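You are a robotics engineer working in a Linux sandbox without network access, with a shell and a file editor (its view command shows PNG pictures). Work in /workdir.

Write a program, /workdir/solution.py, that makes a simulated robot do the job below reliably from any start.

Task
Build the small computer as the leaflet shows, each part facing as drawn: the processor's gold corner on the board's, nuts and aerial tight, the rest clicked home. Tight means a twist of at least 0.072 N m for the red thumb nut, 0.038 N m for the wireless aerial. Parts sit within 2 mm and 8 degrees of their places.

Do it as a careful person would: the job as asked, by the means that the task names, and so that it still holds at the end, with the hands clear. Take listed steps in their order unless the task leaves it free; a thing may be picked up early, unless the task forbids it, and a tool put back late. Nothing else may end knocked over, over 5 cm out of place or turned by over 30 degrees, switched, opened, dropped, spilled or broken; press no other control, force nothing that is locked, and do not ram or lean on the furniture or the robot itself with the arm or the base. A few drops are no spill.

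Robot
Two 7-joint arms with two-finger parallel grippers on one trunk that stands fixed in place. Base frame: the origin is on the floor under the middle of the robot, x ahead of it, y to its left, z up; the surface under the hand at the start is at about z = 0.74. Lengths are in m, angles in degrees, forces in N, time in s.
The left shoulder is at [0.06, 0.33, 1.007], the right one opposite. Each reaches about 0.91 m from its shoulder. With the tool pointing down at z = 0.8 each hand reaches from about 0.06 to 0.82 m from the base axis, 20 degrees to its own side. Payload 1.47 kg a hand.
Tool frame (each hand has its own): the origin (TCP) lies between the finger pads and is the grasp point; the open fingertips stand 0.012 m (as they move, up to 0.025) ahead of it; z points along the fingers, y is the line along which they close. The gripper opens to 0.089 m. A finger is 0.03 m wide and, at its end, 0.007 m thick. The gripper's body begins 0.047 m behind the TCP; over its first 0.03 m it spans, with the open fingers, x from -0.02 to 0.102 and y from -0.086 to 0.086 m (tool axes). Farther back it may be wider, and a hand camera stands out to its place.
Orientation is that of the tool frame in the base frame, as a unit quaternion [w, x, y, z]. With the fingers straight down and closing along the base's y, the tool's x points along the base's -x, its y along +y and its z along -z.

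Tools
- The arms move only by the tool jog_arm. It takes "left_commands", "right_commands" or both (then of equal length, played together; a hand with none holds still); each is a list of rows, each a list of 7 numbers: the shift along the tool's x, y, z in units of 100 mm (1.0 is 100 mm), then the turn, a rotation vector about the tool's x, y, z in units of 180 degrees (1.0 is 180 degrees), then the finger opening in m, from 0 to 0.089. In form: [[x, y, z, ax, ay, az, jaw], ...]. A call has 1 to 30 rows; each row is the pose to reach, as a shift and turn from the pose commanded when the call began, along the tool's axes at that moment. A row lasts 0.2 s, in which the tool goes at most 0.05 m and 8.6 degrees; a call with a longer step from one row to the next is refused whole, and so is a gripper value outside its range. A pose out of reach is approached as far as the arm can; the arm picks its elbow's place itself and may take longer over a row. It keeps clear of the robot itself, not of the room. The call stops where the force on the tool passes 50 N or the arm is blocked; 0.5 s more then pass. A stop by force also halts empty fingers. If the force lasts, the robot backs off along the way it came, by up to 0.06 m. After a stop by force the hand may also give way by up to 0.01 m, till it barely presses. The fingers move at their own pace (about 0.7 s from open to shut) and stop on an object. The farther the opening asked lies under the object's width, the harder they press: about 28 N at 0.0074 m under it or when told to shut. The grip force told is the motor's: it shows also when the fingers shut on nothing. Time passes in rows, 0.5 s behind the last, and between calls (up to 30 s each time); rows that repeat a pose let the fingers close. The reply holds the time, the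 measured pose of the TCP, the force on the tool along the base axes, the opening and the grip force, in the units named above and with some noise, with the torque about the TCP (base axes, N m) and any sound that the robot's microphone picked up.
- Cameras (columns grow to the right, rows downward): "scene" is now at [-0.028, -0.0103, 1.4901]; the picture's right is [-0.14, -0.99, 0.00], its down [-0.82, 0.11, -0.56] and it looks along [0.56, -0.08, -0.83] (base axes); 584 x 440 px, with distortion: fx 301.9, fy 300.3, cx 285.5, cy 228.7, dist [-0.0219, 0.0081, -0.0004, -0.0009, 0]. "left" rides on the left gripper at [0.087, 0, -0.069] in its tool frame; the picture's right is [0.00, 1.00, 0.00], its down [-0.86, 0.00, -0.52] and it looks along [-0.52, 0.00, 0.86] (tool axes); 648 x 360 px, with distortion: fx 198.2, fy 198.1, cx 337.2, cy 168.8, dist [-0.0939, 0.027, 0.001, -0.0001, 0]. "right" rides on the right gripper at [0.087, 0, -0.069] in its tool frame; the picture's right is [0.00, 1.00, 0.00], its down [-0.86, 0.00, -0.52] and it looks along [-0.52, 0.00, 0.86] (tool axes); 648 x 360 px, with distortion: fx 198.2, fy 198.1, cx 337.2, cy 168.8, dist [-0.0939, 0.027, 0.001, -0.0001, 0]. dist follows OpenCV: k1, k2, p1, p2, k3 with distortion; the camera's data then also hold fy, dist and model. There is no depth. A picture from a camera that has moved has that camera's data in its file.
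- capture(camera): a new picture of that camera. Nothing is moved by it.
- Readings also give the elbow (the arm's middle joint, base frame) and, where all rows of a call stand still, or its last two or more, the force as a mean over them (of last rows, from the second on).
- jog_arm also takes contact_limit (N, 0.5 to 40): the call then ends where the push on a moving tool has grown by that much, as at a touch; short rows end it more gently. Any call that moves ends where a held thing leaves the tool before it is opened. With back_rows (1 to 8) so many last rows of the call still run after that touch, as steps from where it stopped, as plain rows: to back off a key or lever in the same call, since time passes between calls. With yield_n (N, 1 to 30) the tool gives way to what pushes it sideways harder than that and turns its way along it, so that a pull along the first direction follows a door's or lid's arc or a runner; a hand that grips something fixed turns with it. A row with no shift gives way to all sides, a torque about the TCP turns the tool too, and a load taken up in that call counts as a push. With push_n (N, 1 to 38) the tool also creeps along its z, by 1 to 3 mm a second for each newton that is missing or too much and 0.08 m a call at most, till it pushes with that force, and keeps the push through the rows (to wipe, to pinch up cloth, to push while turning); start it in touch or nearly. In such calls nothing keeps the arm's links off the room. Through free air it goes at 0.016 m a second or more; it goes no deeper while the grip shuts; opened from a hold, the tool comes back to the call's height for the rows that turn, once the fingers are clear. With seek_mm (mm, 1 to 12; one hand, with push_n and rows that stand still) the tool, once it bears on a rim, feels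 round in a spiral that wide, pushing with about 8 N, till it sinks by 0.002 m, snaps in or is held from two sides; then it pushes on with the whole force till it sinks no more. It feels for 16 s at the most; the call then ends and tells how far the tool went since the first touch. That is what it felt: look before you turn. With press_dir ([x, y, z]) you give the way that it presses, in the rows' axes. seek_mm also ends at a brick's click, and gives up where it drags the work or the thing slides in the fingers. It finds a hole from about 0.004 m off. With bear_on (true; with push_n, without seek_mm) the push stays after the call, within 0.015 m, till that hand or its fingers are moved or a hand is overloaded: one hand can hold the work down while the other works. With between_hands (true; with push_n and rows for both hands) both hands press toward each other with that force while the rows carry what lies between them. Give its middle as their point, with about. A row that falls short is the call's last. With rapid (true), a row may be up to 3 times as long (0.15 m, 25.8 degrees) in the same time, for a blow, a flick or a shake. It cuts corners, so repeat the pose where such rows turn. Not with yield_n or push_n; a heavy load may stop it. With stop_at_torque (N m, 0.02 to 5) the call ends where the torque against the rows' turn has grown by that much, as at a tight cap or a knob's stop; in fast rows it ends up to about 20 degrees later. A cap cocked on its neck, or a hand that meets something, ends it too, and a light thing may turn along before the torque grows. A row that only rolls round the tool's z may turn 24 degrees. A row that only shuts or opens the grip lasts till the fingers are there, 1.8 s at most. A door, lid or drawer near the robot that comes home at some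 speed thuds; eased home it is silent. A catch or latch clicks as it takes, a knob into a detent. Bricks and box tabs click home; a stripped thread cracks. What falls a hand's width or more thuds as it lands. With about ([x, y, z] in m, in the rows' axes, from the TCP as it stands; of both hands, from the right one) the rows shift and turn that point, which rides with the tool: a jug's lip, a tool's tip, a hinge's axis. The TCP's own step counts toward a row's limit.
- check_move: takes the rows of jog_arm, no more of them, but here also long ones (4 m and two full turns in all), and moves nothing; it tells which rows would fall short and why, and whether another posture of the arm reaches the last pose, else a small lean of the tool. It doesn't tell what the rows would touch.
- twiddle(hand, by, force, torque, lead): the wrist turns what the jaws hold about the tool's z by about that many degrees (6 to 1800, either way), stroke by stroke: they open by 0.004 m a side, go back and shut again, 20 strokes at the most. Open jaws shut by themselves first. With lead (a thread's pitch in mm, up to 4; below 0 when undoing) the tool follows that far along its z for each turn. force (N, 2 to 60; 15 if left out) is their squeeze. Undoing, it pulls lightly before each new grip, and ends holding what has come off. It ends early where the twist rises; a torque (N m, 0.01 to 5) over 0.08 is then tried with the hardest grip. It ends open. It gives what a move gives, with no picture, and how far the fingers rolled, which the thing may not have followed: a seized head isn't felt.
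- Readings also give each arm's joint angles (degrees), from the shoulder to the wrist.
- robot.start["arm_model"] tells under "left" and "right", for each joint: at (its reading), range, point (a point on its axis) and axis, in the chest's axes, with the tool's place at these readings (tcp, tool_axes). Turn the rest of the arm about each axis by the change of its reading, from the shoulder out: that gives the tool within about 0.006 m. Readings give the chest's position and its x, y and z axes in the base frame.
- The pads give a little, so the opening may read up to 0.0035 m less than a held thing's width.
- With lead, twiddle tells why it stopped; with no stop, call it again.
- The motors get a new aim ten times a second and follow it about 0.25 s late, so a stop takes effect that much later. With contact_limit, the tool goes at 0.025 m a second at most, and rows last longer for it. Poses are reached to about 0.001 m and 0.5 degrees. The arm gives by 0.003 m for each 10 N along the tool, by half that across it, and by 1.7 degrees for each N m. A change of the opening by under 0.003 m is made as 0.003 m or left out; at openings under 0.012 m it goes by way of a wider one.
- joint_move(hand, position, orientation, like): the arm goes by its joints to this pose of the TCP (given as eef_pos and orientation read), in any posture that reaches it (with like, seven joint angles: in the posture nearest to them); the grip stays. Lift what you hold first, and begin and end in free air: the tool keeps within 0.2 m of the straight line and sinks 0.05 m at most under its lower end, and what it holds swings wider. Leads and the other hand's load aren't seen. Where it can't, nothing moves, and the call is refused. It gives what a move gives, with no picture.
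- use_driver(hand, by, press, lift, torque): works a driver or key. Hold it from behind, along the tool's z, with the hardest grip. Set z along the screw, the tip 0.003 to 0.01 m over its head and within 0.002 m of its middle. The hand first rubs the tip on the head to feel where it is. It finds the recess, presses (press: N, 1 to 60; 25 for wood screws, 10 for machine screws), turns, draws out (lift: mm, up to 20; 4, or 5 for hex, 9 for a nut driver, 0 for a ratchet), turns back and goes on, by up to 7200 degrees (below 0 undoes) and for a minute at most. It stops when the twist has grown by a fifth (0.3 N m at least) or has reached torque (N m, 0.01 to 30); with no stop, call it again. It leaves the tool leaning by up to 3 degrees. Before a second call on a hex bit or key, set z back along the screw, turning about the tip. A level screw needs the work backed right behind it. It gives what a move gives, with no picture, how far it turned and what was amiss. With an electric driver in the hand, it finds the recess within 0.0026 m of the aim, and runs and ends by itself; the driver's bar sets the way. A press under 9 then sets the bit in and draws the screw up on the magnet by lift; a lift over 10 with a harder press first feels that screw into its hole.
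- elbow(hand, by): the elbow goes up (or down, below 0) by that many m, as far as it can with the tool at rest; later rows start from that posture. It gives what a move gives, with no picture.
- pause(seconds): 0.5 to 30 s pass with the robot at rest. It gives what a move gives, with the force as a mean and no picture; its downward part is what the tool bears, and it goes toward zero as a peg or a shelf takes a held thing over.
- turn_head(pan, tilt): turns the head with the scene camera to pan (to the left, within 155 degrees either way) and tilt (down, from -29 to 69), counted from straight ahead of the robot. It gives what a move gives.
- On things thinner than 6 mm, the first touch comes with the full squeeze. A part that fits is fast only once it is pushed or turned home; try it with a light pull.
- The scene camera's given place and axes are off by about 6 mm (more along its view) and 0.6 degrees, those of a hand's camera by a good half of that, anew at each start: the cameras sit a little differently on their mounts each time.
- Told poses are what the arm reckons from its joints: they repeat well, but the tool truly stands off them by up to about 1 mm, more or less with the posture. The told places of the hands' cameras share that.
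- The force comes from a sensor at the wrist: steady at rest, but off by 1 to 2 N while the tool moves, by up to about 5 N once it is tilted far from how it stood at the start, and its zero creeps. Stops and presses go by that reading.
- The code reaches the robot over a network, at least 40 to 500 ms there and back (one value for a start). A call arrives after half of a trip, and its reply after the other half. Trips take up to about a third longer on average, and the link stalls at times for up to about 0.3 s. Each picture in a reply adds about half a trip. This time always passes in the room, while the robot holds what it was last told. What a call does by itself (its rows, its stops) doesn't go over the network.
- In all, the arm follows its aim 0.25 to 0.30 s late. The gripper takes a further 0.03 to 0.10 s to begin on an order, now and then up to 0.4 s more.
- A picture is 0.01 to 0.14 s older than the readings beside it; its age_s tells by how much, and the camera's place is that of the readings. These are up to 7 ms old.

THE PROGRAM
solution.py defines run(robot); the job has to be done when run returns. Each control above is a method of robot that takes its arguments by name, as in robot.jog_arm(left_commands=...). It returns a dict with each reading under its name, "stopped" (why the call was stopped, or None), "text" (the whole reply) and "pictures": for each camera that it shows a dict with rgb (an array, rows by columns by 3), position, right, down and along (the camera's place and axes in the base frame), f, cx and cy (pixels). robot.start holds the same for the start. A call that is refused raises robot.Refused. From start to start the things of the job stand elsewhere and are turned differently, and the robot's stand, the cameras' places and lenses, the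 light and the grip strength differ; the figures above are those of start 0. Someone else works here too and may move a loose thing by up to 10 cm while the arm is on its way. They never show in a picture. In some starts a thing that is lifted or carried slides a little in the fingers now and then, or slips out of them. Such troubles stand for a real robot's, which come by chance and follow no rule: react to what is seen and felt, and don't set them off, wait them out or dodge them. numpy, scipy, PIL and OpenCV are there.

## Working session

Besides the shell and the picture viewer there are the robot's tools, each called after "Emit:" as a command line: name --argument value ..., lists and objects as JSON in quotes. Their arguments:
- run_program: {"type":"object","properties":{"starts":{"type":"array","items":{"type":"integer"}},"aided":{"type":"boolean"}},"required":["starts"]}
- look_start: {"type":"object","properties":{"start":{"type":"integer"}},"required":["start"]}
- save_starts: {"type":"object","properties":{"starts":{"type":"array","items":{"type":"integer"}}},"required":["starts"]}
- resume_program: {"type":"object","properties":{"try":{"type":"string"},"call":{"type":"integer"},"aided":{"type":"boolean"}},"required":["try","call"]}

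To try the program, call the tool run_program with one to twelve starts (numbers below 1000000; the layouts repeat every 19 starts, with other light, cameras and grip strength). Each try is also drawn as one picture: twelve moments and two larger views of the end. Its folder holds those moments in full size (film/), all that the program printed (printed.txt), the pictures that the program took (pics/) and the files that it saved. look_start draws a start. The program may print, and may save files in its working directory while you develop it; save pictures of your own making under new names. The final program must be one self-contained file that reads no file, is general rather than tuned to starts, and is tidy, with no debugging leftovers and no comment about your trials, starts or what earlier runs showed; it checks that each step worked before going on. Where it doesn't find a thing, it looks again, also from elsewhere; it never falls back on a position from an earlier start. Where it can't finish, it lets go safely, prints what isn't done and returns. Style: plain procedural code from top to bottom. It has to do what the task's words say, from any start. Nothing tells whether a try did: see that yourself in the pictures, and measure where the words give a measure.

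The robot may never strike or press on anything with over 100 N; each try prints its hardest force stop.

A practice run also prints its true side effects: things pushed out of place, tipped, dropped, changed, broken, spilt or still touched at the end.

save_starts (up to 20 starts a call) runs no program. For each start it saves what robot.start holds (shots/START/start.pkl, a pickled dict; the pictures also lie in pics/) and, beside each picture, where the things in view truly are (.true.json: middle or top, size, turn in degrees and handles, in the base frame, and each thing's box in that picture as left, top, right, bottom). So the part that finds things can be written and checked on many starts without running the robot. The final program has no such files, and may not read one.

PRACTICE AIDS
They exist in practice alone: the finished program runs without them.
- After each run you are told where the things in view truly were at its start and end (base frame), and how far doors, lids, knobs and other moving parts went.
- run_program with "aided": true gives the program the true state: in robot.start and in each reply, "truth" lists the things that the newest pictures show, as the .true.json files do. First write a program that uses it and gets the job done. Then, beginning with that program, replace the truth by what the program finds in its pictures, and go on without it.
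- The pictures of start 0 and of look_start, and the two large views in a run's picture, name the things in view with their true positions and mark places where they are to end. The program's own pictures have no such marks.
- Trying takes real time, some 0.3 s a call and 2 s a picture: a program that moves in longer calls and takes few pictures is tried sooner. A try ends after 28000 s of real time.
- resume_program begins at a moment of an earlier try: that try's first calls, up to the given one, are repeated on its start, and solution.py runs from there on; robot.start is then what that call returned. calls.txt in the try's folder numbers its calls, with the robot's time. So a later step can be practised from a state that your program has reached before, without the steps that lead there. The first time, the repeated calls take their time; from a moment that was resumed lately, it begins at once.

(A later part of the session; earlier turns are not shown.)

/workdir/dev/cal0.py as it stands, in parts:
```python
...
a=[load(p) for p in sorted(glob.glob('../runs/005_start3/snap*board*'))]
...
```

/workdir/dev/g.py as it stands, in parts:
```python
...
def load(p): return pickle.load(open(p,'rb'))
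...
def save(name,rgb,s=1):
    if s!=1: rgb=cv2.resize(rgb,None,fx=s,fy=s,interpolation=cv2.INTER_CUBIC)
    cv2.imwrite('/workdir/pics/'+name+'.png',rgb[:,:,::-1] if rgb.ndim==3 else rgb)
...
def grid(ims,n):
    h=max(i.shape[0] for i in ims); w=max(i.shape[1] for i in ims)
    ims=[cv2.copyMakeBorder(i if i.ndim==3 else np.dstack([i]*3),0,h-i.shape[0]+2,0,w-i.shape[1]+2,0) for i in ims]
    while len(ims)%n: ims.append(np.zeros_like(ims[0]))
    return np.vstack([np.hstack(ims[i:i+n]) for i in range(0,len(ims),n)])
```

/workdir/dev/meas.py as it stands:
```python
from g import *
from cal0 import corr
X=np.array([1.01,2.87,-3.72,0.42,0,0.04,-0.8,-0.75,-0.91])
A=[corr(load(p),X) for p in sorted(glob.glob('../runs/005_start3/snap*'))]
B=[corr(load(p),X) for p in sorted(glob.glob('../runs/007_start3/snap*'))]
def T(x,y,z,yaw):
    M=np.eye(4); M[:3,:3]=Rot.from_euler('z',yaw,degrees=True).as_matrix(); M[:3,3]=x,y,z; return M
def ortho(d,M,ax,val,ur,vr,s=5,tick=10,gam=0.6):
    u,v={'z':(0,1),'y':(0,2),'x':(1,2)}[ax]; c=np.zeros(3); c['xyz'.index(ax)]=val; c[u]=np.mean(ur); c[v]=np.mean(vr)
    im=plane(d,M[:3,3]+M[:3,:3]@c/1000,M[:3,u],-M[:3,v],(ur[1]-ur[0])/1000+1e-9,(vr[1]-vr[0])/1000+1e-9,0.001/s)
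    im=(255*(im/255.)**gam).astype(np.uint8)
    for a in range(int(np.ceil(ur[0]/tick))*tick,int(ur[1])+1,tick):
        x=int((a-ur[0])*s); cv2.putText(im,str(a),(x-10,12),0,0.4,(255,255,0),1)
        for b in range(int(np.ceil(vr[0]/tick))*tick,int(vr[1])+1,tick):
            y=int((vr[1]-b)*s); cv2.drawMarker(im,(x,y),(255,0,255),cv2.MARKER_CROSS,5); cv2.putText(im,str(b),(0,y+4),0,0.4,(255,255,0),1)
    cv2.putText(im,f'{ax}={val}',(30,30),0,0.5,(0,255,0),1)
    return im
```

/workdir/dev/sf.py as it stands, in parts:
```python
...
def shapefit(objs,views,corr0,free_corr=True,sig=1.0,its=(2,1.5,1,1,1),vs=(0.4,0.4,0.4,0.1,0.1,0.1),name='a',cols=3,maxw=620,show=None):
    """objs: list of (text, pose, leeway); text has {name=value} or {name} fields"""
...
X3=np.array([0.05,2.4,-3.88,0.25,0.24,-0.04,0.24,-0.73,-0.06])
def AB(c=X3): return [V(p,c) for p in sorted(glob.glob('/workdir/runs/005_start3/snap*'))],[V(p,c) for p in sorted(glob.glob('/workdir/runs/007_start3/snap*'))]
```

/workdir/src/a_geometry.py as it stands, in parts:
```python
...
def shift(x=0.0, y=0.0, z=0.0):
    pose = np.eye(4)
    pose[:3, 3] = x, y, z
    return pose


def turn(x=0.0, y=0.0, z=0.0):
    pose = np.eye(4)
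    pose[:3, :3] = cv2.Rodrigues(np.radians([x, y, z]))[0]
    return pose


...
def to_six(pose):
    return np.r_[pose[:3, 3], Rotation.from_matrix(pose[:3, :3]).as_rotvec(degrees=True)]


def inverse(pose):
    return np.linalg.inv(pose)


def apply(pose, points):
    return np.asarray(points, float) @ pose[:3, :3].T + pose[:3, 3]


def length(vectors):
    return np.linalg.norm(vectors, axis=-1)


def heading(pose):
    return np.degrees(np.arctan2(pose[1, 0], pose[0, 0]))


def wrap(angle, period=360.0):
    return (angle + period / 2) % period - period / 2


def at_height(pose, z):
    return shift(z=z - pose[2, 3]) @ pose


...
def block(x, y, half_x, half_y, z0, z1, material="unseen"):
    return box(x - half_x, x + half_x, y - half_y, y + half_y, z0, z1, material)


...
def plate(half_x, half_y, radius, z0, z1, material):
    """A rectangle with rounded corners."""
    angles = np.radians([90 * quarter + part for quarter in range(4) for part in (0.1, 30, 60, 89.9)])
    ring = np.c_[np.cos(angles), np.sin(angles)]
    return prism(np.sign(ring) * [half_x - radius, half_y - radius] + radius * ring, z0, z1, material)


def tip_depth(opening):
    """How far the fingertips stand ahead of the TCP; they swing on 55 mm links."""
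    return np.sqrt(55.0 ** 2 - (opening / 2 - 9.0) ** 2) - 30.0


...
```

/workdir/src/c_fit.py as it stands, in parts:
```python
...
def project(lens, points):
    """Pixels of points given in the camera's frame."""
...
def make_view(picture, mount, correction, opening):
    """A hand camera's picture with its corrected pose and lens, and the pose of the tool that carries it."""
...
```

View /workdir/pics/a.png

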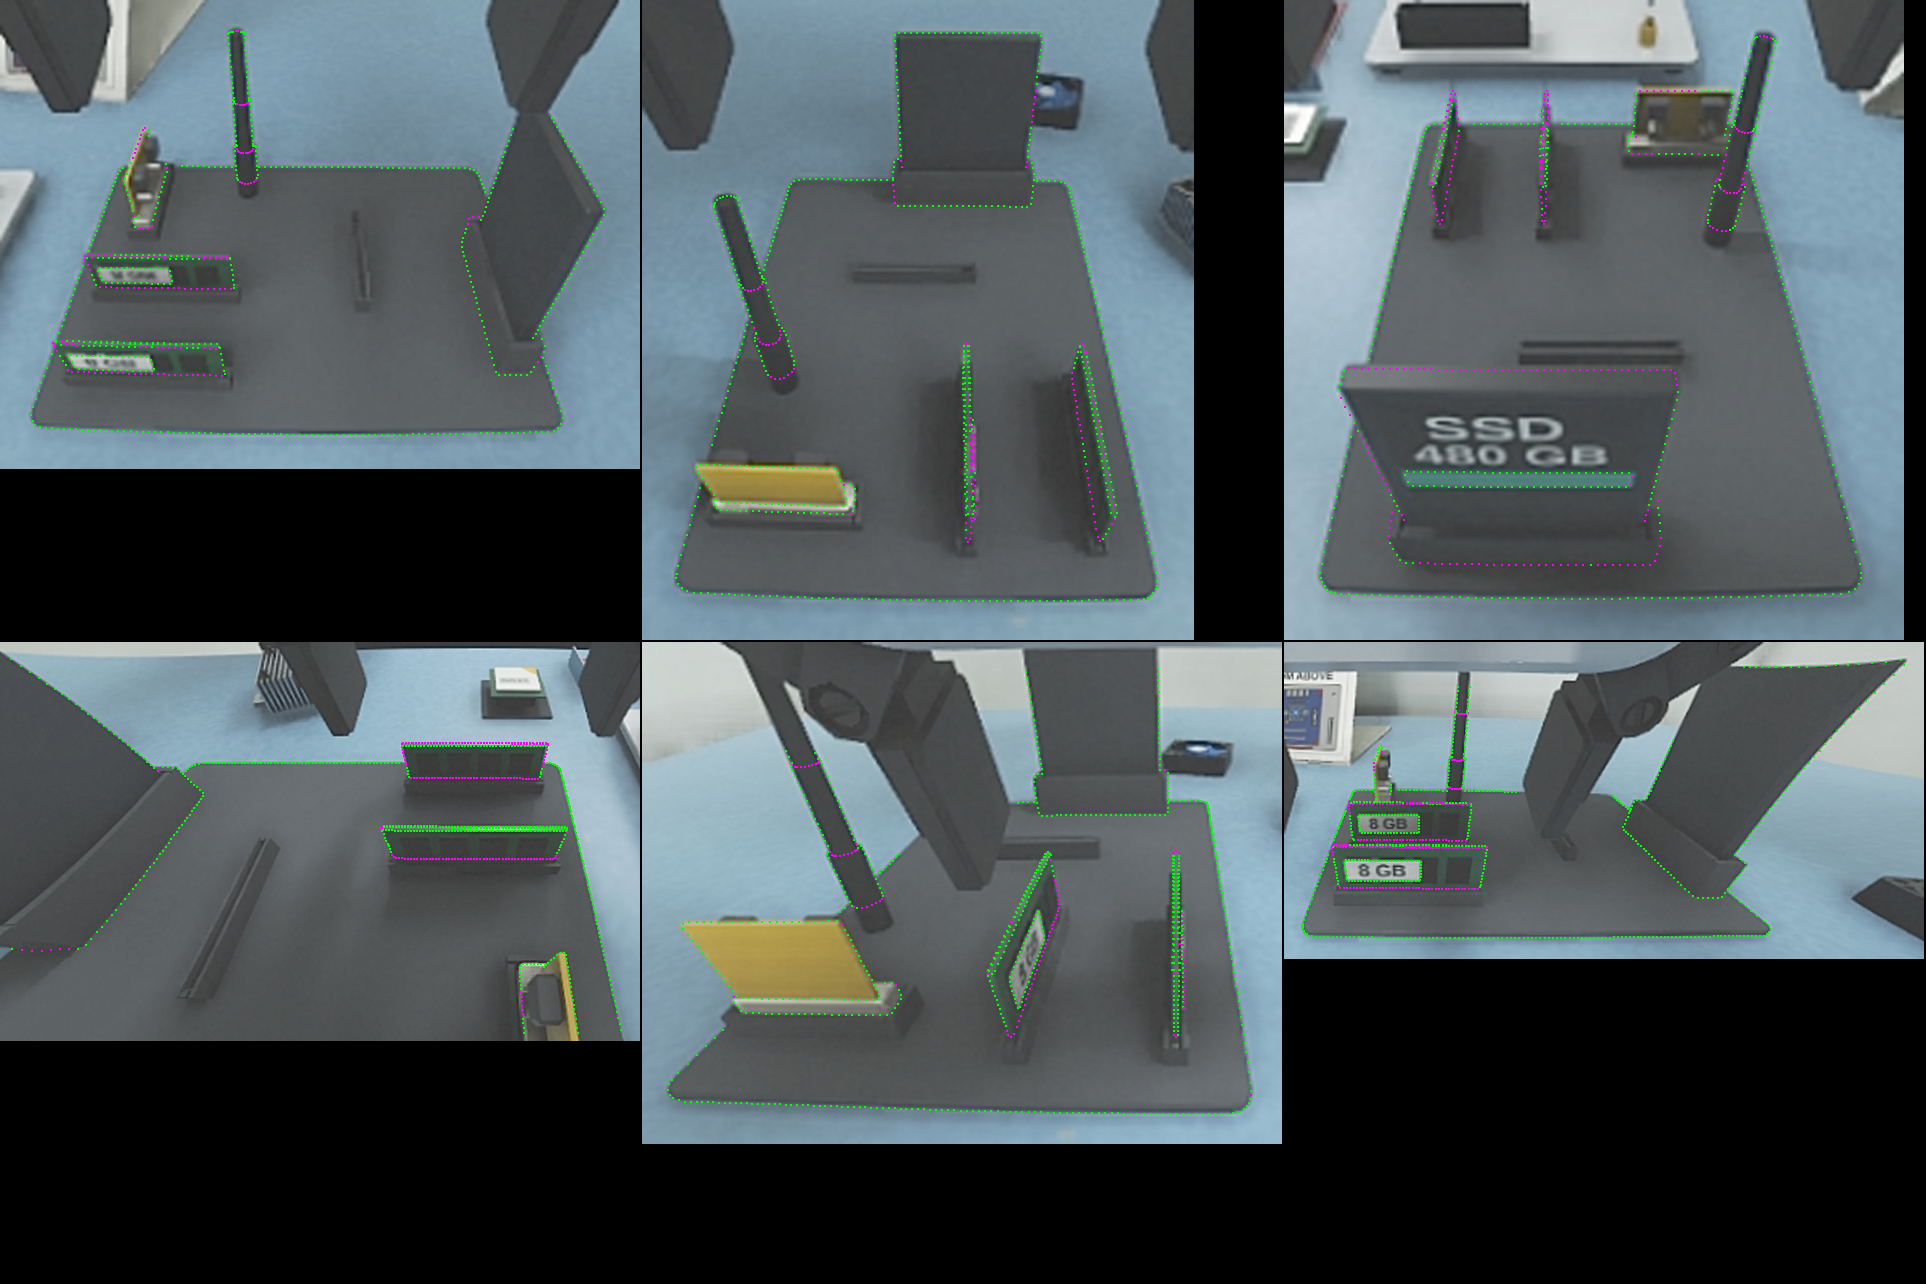

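```bash
cd /workdir/dev; cat > f4.py <<'E'
from sf import *
A,B=AB()
frame='''[plate({fx=125},{fy=100},{fr=8},{ft=-4},0,"white"),box({s0=-85},{s1=45},{s2=-96.5},{s3=-91.5},0,0.2,"red"),
 block({dx=102},{dy=-40},{dw=7.7},{dl=39.3},0,{dh=24},"black"),rod({ax=104},{ay=70},{ar=5.2},0,{ah=12},"gold"),rod({ax},{ay},{ar2=3},{ah},{ah2=19},"gold"),
 *[rod({bx=-20}+x,{by=0}+y,{sr=1.9},0,{sh=22},"any") for x in (-77,77) for y in (-77,77)]]'''
shapefit([(frame,shift(396.5,-13,751.6)@turn(z=-90.3),[2,2,2,.2,.2,1])],A[11:18]+A[22:23]+B[21:34],X3,False,show=[5,6,9,16,17,19],maxw=500,sig=1.5)
im1=cv2.imread('/workdir/pics/a.png')[:,:,::-1]
import meas
F=meas.T(.3965,-.013,.7516,-90.3); Bd=meas.T(.4314,.2312,.7667,-90.3)
def crop(v,P,r=22,s=7):
    p=project(v['lens'],apply(inverse(v['pose']),np.array(P,float))); im=cv2.getRectSubPix(v['image'],(2*r,2*r),tuple(p.round())); im=(255*(im[::-1,::-1]/255)**0.6).astype(np.uint8); return cv2.resize(im,None,fx=s,fy=s,interpolation=cv2.INTER_CUBIC)
Fm=shift(396.5,-13,751.6)@turn(z=-90.3); Bm=shift(431.4,231.2,766.7)@turn(z=-90.3)
c=[crop(B[i],apply(Fm,[-97,-77,13])) for i in (22,23)]+[crop(B[i],apply(Fm,[104,70,10])) for i in (29,30,31)]
d=[crop(B[i],apply(Bm,[0,14,5]),75,3.3) for i in (36,37,35)]
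save('a',grid([im1,grid(c,5),grid(d,3)],1))
E
python3 f4.py
```

```text
median miss 0.114 9599
fx=124.61(0.1) fy=99.49(0.1) fr=7.95(0.2) ft=-5.50(0.1) s0=-85.13(0.2) s1=45.02(0.2) s2=-96.39(0.1) s3=-91.37(0.1) dx=101.99(0.1) dy=-39.85(0.1) dw=7.93(0.0) dl=39.39(0.1) dh=22.99(0.1) ax=104.08(0.1) ay=70.14(0.1) ar=5.50(0.1) ah=11.98(0.3) ar2=2.97(0.2) ah2=17.22(0.3) bx=-19.99(0.1) by=0.14(0.1) sr=2.00(0.0) sh=20.30(0.2)
pose [396.95 -13.43 751.69   0.01   0.27 -89.9 ] [ 0.42  0.45  0.09 -0.16  0.18  0.4 ]
view sd [0.48 0.33 0.24 0.06 0.06 0.06]
```

View /workdir/pics/a.png

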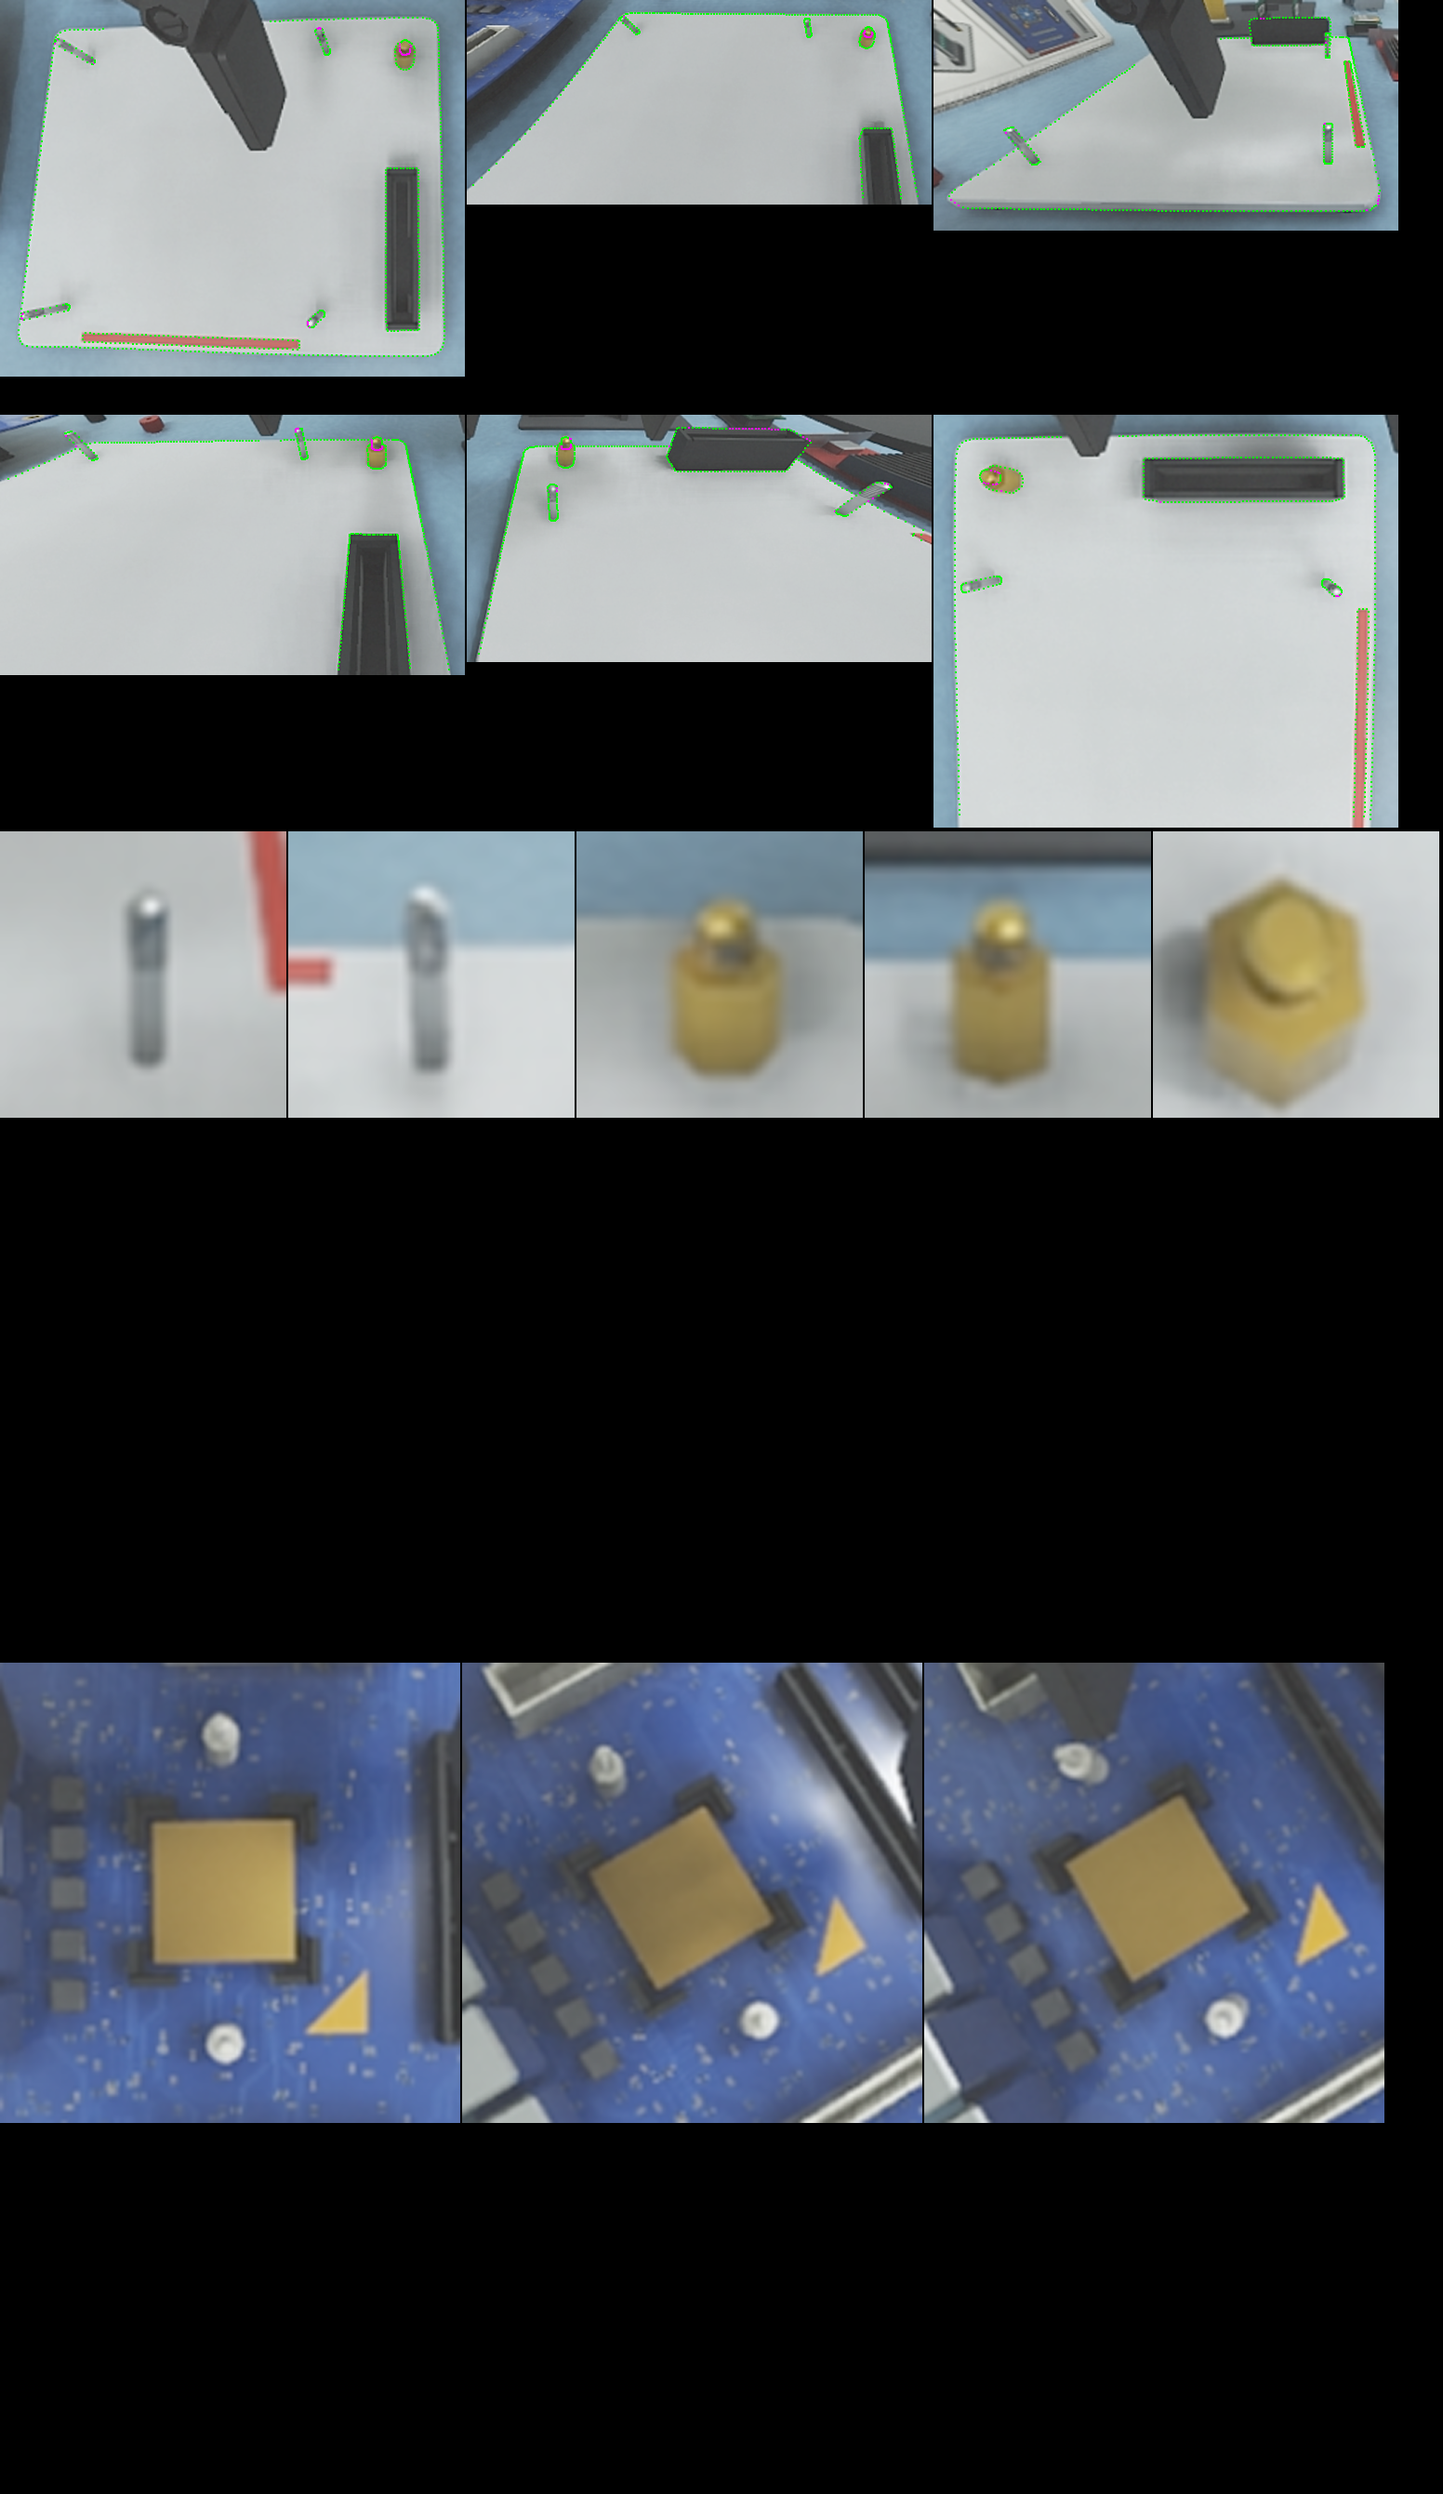

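```bash
cd /workdir/dev; cat > t1.py <<'E'
from sf import *
A,B=AB()
def g(v):
    im=(255*(v['image']/255.)**0.45).astype(np.uint8); s=4
    im=cv2.resize(im,None,fx=s,fy=s,interpolation=cv2.INTER_CUBIC)
    w=v['opening']; print(w)
    for P in [(x,sg*(w/2+y),tip_depth(w)-z) for x in (-15,15) for sg in (-1,1) for y,z in [(0,0),(7,0),(0,10),(0,20),(0,30),(0,40)]]:
        p=project(v['lens'],apply(inverse(v['pose'])@v['tool'],np.array(P,float))); cv2.circle(im,tuple(((p+.5)*s).astype(int)),2,(255,0,0) if P[0]>0 else (0,255,0),-1)
    return im[180*s:,210*s:460*s][::-1,::-1]
save('a',grid([g(B[i]) for i in (48,50,52,54)],2))
import pickle
s=pickle.load(open('/workdir/shots/3/start.pkl','rb')); print(s['arm_model']['right'])
E
python3 t1.py
```

```text
88.8
50.0
20.0
0.0
{'at': [86.16, -21.99, -51.4, 115.19, -17.15, 79.31, -139.93], 'range': [[-175.0, 175.0], [-116.0, 118.0], [-175.0, 175.0], [-3.0, 181.0], [-175.0, 175.0], [-95.0, 178.0], [-175.0, 175.0]], 'point': [[0.06, -0.33, 0.0], [0.06, -0.33, 0.0], [0.0526, -0.4395, 0.2717], [0.0956, -0.4119, 0.2839], [0.3782, -0.2037, 0.2939], [0.3782, -0.2037, 0.2939], [0.4363, -0.1543, 0.1971]], 'axis': [[0.0, 0.0, 1.0], [-0.9978, 0.067, 0.0], [-0.0251, -0.3736, 0.9272], [-0.574, 0.7648, 0.2926], [0.7513, 0.634, -0.1833], [-0.6445, 0.7646, 0.0028], [-0.0001, 0.0036, -1.0]], 'slides': [False, False, False, False, False, False, False], 'tcp': [0.4363, -0.1538, 0.0473], 'tool_axes': [[-1.0, -0.0011, 0.0001], [-0.0011, 1.0, 0.0036], [-0.0001, 0.0036, -1.0]]}
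```

View /workdir/pics/a.png

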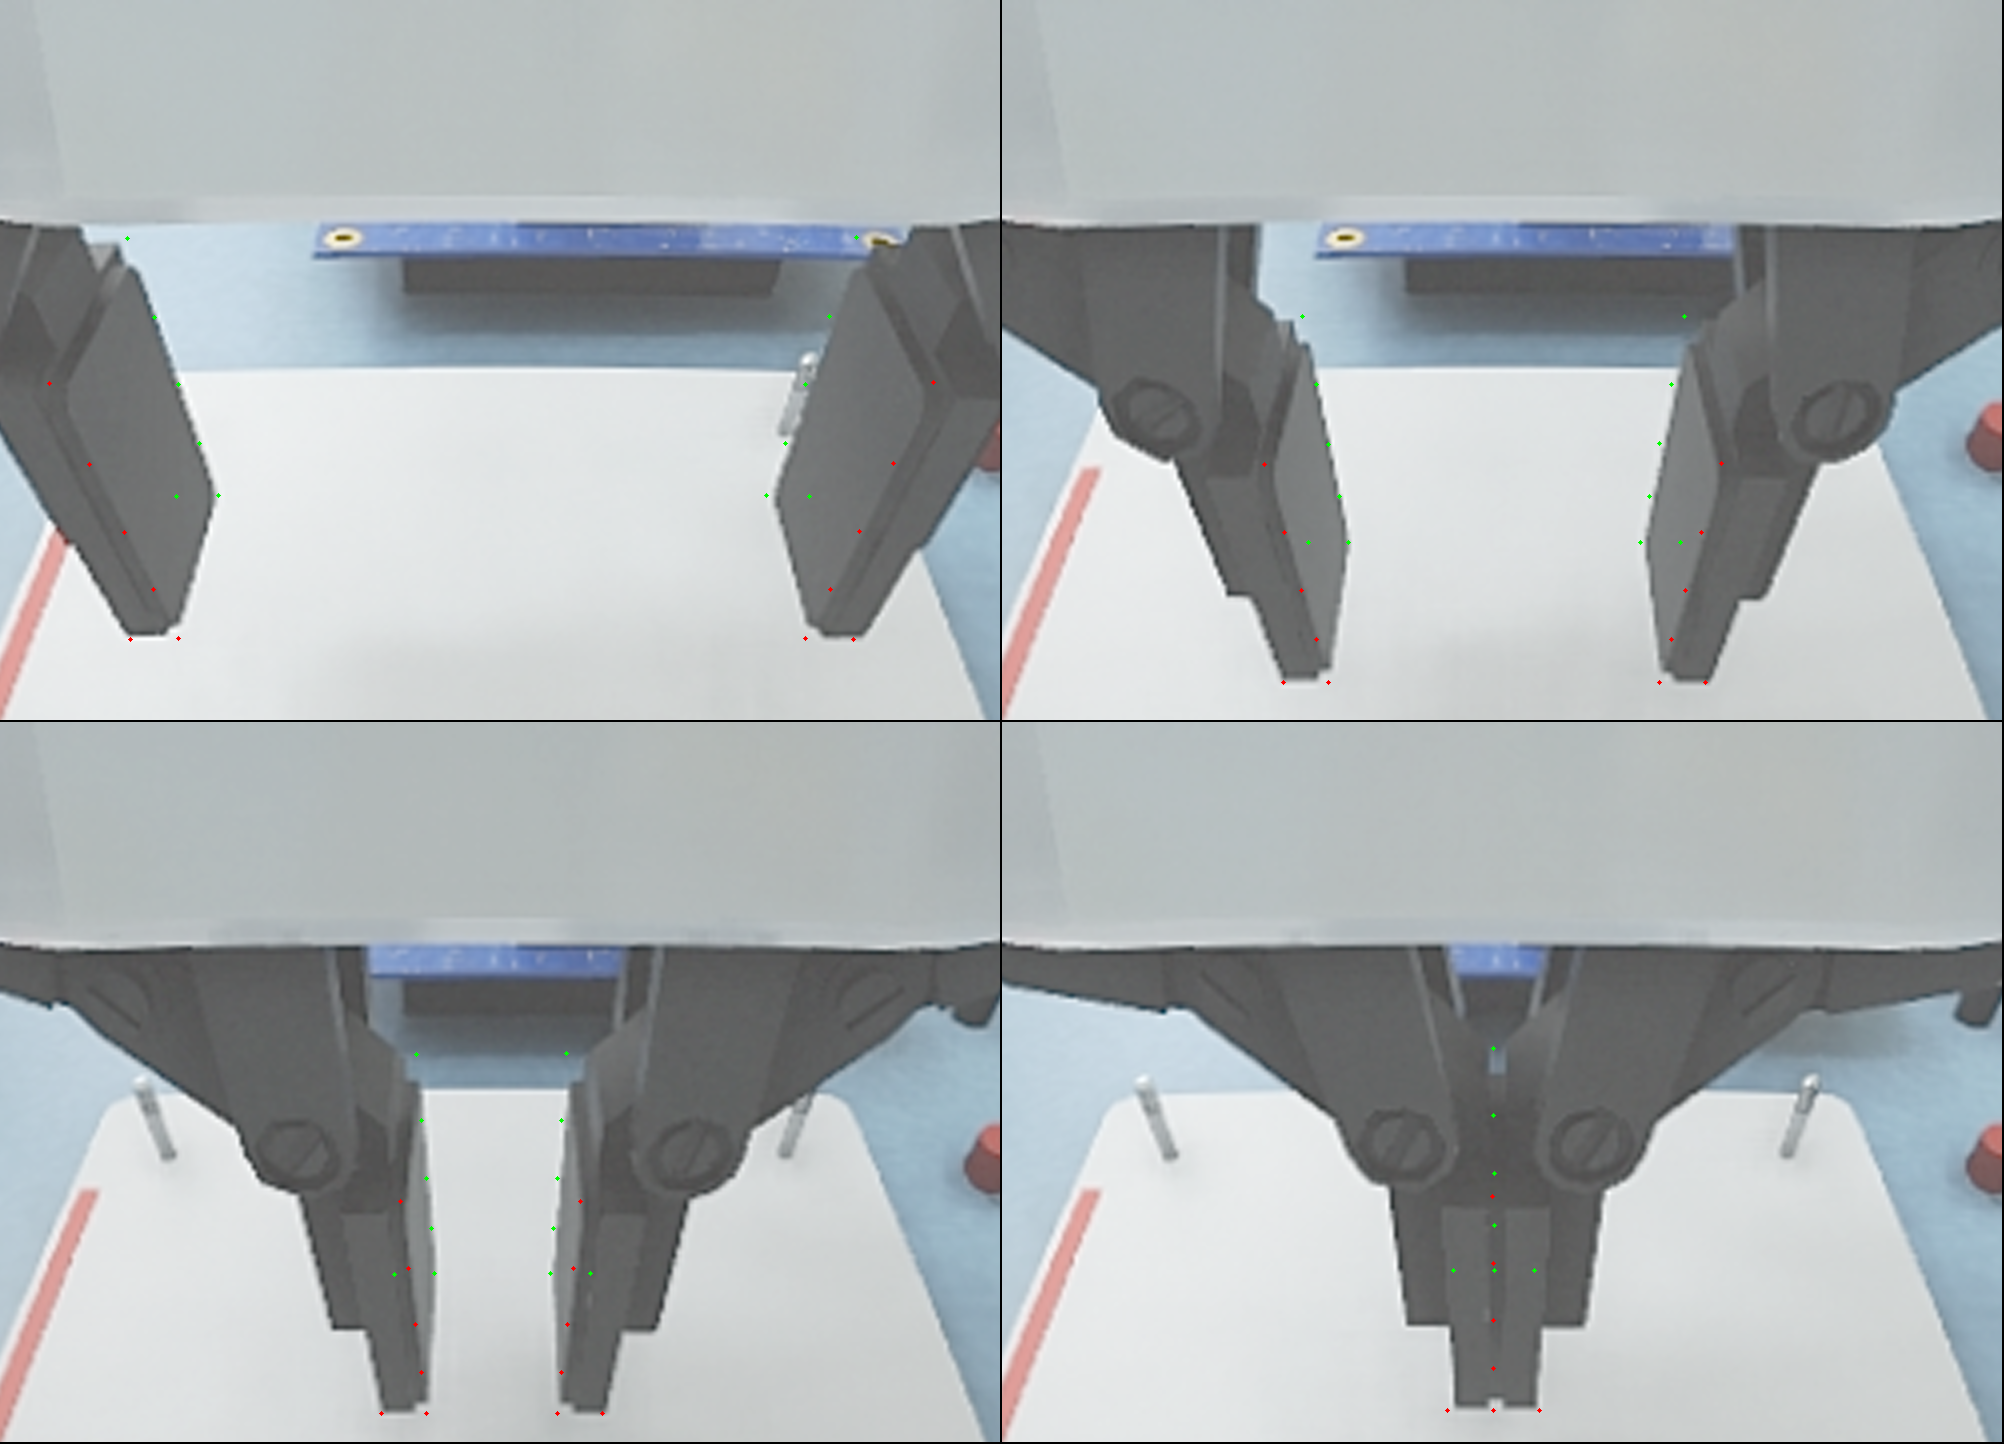

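```bash
cd /workdir
cat > src/e_motion.py <<'E'

# ---------------------------------------------------------------- moving the arms

DOWN = turn(y=180)
WIDE_OPEN = 89.0
MOUNT = shift(87, 0, -69) @ turn(y=-31.17) @ turn(z=90)


def new_hand(robot, name):
    hand = {"robot": robot, "name": name, "side": 1 if name == "left" else -1, "opening": WIDE_OPEN,
            "correction": np.zeros(9)}
    note_readings(hand, robot.start)
    return hand


def note_readings(hand, reply):
    name = hand["name"]
    hand["pose"] = shift(*(1000 * np.array(reply[name + "_eef_pos"])))
    hand["pose"][:3, :3] = Rotation.from_quat(np.roll(reply[name + "_orientation"], -1)).as_matrix()
    hand["width"] = 1000 * reply[name + "_width"]
    hand["force"] = np.array(reply.get(name + "_mean force", reply[name + "_force"]))
    hand["reply"] = reply  # DEV


def pointing(position, yaw, lean=(0.0, 0.0)):
    """The tool pointing down, turned about the vertical and then leant about a level axis."""
    return shift(*position) @ turn(*lean) @ turn(z=yaw) @ DOWN


def easiest_yaw(hand, position):
    """The yaw at which the wrist is in the middle of its range."""
    return np.degrees(np.arctan2(position[1] - 330 * hand["side"], position[0] - 60)) + 165 * hand["side"]


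def wrist_angles(hand, pose):
    """The yaw, within the wrist's range, and the lean of a tool pose."""
    axis = np.cross([0, 0, -1], pose[:3, 2])
    lean = axis / (length(axis) + 1e-12) * np.degrees(np.arctan2(length(axis), -pose[2, 2]))
    middle = easiest_yaw(hand, apply(pose, [0, 0, -200]))
    return np.r_[middle + wrap(heading(turn(*-lean) @ pose @ DOWN) - middle), lean[:2]]


def line_to(hand, start, goal, step):
    """Poses for one row each along a straight line, slower at both ends."""
    first, last = (np.r_[pose[:3, 3], wrist_angles(hand, pose)] for pose in (start, goal))
    way = last - first
    count = int(np.ceil(max(length(way[:3]) / step, length(way[3:]) / 7.5, 0.1)))
    shares = [1.0] if count < 2 else np.r_[np.arange(0.5, count), count] / count
    return [pointing(at[:3], at[3], at[4:]) for at in first + np.outer(shares, way)]


def play(hand, path, **options):
    """Runs tool poses as rows. Gives the last reply."""
    origin = hand["pose"]
    for first in range(0, len(path), 22):
        part = path[first:first + 22]
        rows = [[*(to_six(inverse(origin) @ pose) / np.repeat([100, 180], 3)).tolist(), hand["opening"] / 1000]
                for pose in part]
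        reply = hand["robot"].jog_arm(**{hand["name"] + "_commands": rows}, **options)
        note_readings(hand, reply)
        origin = part[-1]
        if reply["stopped"]:
            break
    return reply


def move(hand, *goals, step=45.0, rest=0, **options):
    """Moves through the goals in straight lines and stays for a number of rows."""
    path = []
    for start, goal in zip((hand["pose"], *goals), goals):
        path += line_to(hand, start, goal, step)
    return play(hand, path + path[-1:] * rest, **options)


def set_opening(hand, opening):
    hand["opening"] = float(np.clip(opening, 0, WIDE_OPEN))
    return play(hand, [hand["pose"]] * 2)


def take_view(hand):
    picture = hand["robot"].capture(camera=hand["name"])["pictures"][hand["name"]]
    log_view(hand, picture)  # DEV
    return make_view(picture, MOUNT, hand["correction"], hand["width"])
E
cat > dev/devlog.py <<'E'

import pickle, time
np.set_printoptions(suppress=True, linewidth=200, precision=2)
LOG = {"n": 0, "tag": ""}
def log_view(hand, picture):
    d = dict(picture, cam=hand["name"], corr=hand["correction"], pose=hand["pose"], read={k: v for k, v in hand["reply"].items() if k not in ("pictures", "truth", "arm_model")})
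    pickle.dump(d, open("snap_%03d_%s.pkl" % (LOG["n"], LOG["tag"]), "wb")); LOG["n"] += 1
E
cat > dev/e6.py <<'E'

def show(h,goal):
    r=h["reply"]; a=wrist_angles(h,h["pose"]); al=r[h["name"]+" joints allow a turn about the tool's z of"]
    print(h["name"],round(r["time"],1),goal[:3,3].round(),a.round(),'easy',easiest_yaw(h,apply(goal,[0,0,-200])).round(),al,to_six(inverse(goal)@h["pose"]),r["stopped"])
def run(robot):
    H={n:new_hand(robot,n) for n in ("left","right")}
    T=robot.start["truth"]; pickle.dump(T,open("truth.pkl","wb"))
    if isinstance(T,dict): T=sum(T.values(),[])
    f=[t for t in T if t["name"]=="open computer frame"][0]; c=1000*np.array(f["centre"])
    move(H["right"],pointing([300,-480,1060],-90))
    for h in H.values():
        s=h["side"]; LOG["tag"]="survey"
        for x,y in [(330,400),(560,400),(560,130),(330,130)]:
            g=pointing([x,s*(y-80),1050],90*s)@turn(y=20); move(h,g,rest=1); show(h,g); take_view(h)
        LOG["tag"]="cal"
        e=easiest_yaw(h,c)
        move(h,pointing([c[0],c[1],1000],e-120))
        for dy,tilt,z in [(-120,0,870),(-60,25,900),(0,0,850),(60,25,900),(120,0,870)]:
            g=pointing([c[0],c[1],z],e+dy)@turn(y=tilt); move(h,g,rest=1); show(h,g); take_view(h)
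        LOG["tag"]="jaw"
        g=pointing([c[0],c[1],795],e+120)@shift(x=40); move(h,g,rest=1); show(h,g); take_view(h)
        for w in (45,14):
            set_opening(h,w); take_view(h)
        h["opening"]=89.
        move(h,at_height(h["pose"],1000),pointing([300,480*s,1060],90*s))
E
cat src/a_geometry.py dev/devlog.py src/c_fit.py src/e_motion.py dev/e6.py > solution.py; python3 -c "
exec(open('solution.py').read()); print(MOUNT); g=pointing([0,0,0],0)@turn(y=20); print(g@MOUNT)"
```

```text
[[  0.    -0.86  -0.52  87.  ]
 [  1.     0.     0.     0.  ]
 [  0.    -0.52   0.86 -69.  ]
 [  0.     0.     0.     1.  ]]
[[ -0.     0.98   0.19 -58.15]
 [  1.     0.     0.     0.  ]
 [ -0.     0.19  -0.98  94.59]
 [  0.     0.     0.     1.  ]]
```

Emit:
run_program --starts '[3]' --aided true

```text
start 3: the program ran to its end; ended at 85 s after 54 calls; force stops 0; side effects: none; picture: runs/008_start3/film.png
truly, at the start (base frame, m): open computer frame middle [0.397, -0.014, 0.757], turned -90.0 degrees; blue mainboard middle [0.432, 0.23, 0.781], turned -90.0 degrees; new processor middle [0.272, -0.205, 0.756], turned -90.0 degrees; black spacer middle [0.561, 0.177, 0.747], turned -7.0 degrees; black spacer middle [0.55, 0.265, 0.747], turned -28.0 degrees; black spacer middle [0.212, 0.322, 0.747], turned -24.0 degrees; black spacer middle [0.359, 0.326, 0.747], turned 170.0 degrees; red thumb nut middle [0.228, 0.139, 0.746], turned 35.0 degrees; red thumb nut middle [0.536, 0.09, 0.746], turned 162.0 degrees; red thumb nut middle [0.255, -0.001, 0.746], turned 160.0 degrees; red thumb nut middle [0.197, 0.095, 0.746], turned -98.0 degrees; short memory module middle [0.363, -0.235, 0.761], turned -90.0 degrees; short memory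 module middle [0.409, -0.235, 0.761], turned -90.0 degrees; finned heat sink middle [0.26, -0.366, 0.757], turned -69.0 degrees; small cooling fan middle [0.344, -0.505, 0.747], turned 76.0 degrees; yellow power module middle [0.475, -0.215, 0.764], turned -90.0 degrees
truly, at the end (base frame, m): open computer frame middle [0.397, -0.014, 0.757], turned -90.0 degrees; blue mainboard middle [0.432, 0.23, 0.781], turned -90.0 degrees; new processor middle [0.272, -0.205, 0.756], turned -90.0 degrees; black spacer middle [0.561, 0.177, 0.747], turned -7.0 degrees; black spacer middle [0.212, 0.322, 0.747], turned -24.0 degrees; black spacer middle [0.359, 0.326, 0.747], turned 170.0 degrees; red thumb nut middle [0.228, 0.139, 0.746], turned 35.0 degrees; red thumb nut middle [0.536, 0.09, 0.746], turned 162.0 degrees; red thumb nut middle [0.255, -0.001, 0.746], turned 160.0 degrees; red thumb nut middle [0.197, 0.095, 0.746], turned -98.0 degrees; short memory module middle [0.363, -0.235, 0.761], turned -90.0 degrees; short memory module middle [0.409, -0.235, 0.761], turned -90.0 degrees; finned heat sink middle [0.26, -0.366, 0.757], turned -69.0 degrees; small cooling fan middle [0.344, -0.505, 0.747], turned 76.0 degrees; yellow power module middle [0.475, -0.215, 0.764], turned -90.0 degrees; red graphics card middle [0.238, -0.098, 0.747], turned 91.0 degrees
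left 7.2 [ 330.  320. 1050.] [ 90. -20.   0.] easy 177.0 [160.0, -350.0] [ 0.17 -0.3  -0.47  0.    0.04 -0.  ] None
left 9.7 [ 560.  320. 1050.] [ 90. -20.   0.] easy 172.0 [70.0, -280.0] [-0.5   0.5   0.78 -0.09 -0.05  0.07] None
left 12.4 [ 560.   50. 1050.] [ 90. -20.   0.] easy 142.0 [100.0, -250.0] [ 0.46 -0.6  -0.68 -0.01 -0.13  0.08] None
left 15.0 [ 330.   50. 1050.] [ 90. -20.  -0.] easy 127.0 [180.0, -270.0] [0.75 0.5  1.44 0.24 0.12 0.04] None
left 20.4 [397. -14. 870.] [-0. -0. -0.] easy 119.0 [40.0, -350.0] [ 0.11  0.5  -0.2   0.11 -0.12 -0.13] None
left 23.6 [397. -14. 900.] [ 59. -21.  13.] easy 129.0 [70.0, -280.0] [-0.12 -0.04 -0.06 -0.12 -0.07 -0.05] None
left 26.8 [397. -14. 850.] [119.   0.   0.] easy 119.0 [160.0, -200.0] [ 0.61  0.34 -0.1  -0.06 -0.1  -0.02] None
left 29.9 [397. -14. 900.] [179.  -1. -25.] easy 111.0 [250.0, -90.0] [-0.29 -0.89 -0.58 -0.24  0.07  0.06] None
left 33.0 [397. -14. 870.] [239.   0.  -0.] easy 119.0 [280.0, -70.0] [-0.    0.58  0.4   0.04  0.16  0.08] None
left 34.7 [417.  20. 795.] [239.   0.  -0.] easy 124.0 [320.0, -110.0] [ 0.27 -0.46  0.3   0.04  0.16  0.08] None
right 47.3 [ 330. -320. 1050.] [-90.  20.   0.] easy -177.0 [350.0, -170.0] [ 0.2   0.5  -0.25  0.15 -0.13  0.11] None
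right 50.0 [ 560. -320. 1050.] [-90.  20.   0.] easy -172.0 [270.0, -130.0] [-0.27  0.2  -0.42  0.12 -0.13  0.27] None
right 52.8 [ 560.  -50. 1050.] [-90.  20.  -0.] easy -142.0 [240.0, -150.0] [ 0.2  -0.8  -0.25 -0.32  0.2  -0.06] None
right 55.4 [ 330.  -50. 1050.] [-90.  20.   0.] easy -127.0 [240.0, -180.0] [-0.9   0.1  -0.75  0.11  0.28 -0.15] None
right 62.4 [397. -14. 870.] [-242.    0.    0.] easy -122.0 [70.0, -280.0] [ 0.2   0.68  0.1  -0.18 -0.29  0.01] None
right 65.5 [397. -14. 900.] [-182.   -1.  -25.] easy -113.0 [90.0, -250.0] [-0.2  -0.59 -0.32  0.02  0.07  0.16] None
right 68.7 [397. -14. 850.] [-122.   -0.    0.] easy -122.0 [230.0, -160.0] [-0.54  0.45  0.3   0.06 -0.1  -0.15] None
right 71.9 [397. -14. 900.] [-62.  22.  11.] easy -132.0 [280.0, -70.0] [ 0.48  0.64 -0.22 -0.16 -0.39 -0.19] None
right 75.0 [397. -14. 870.] [-2.  0.  0.] easy -122.0 [310.0, -40.0] [ 0.49 -0.22  0.2  -0.11  0.35 -0.01] None
right 76.7 [357. -13. 795.] [-2. -0. -0.] easy -118.0 [350.0, -40.0] [ 0.04  0.51  0.   -0.   -0.11  0.11] None
```

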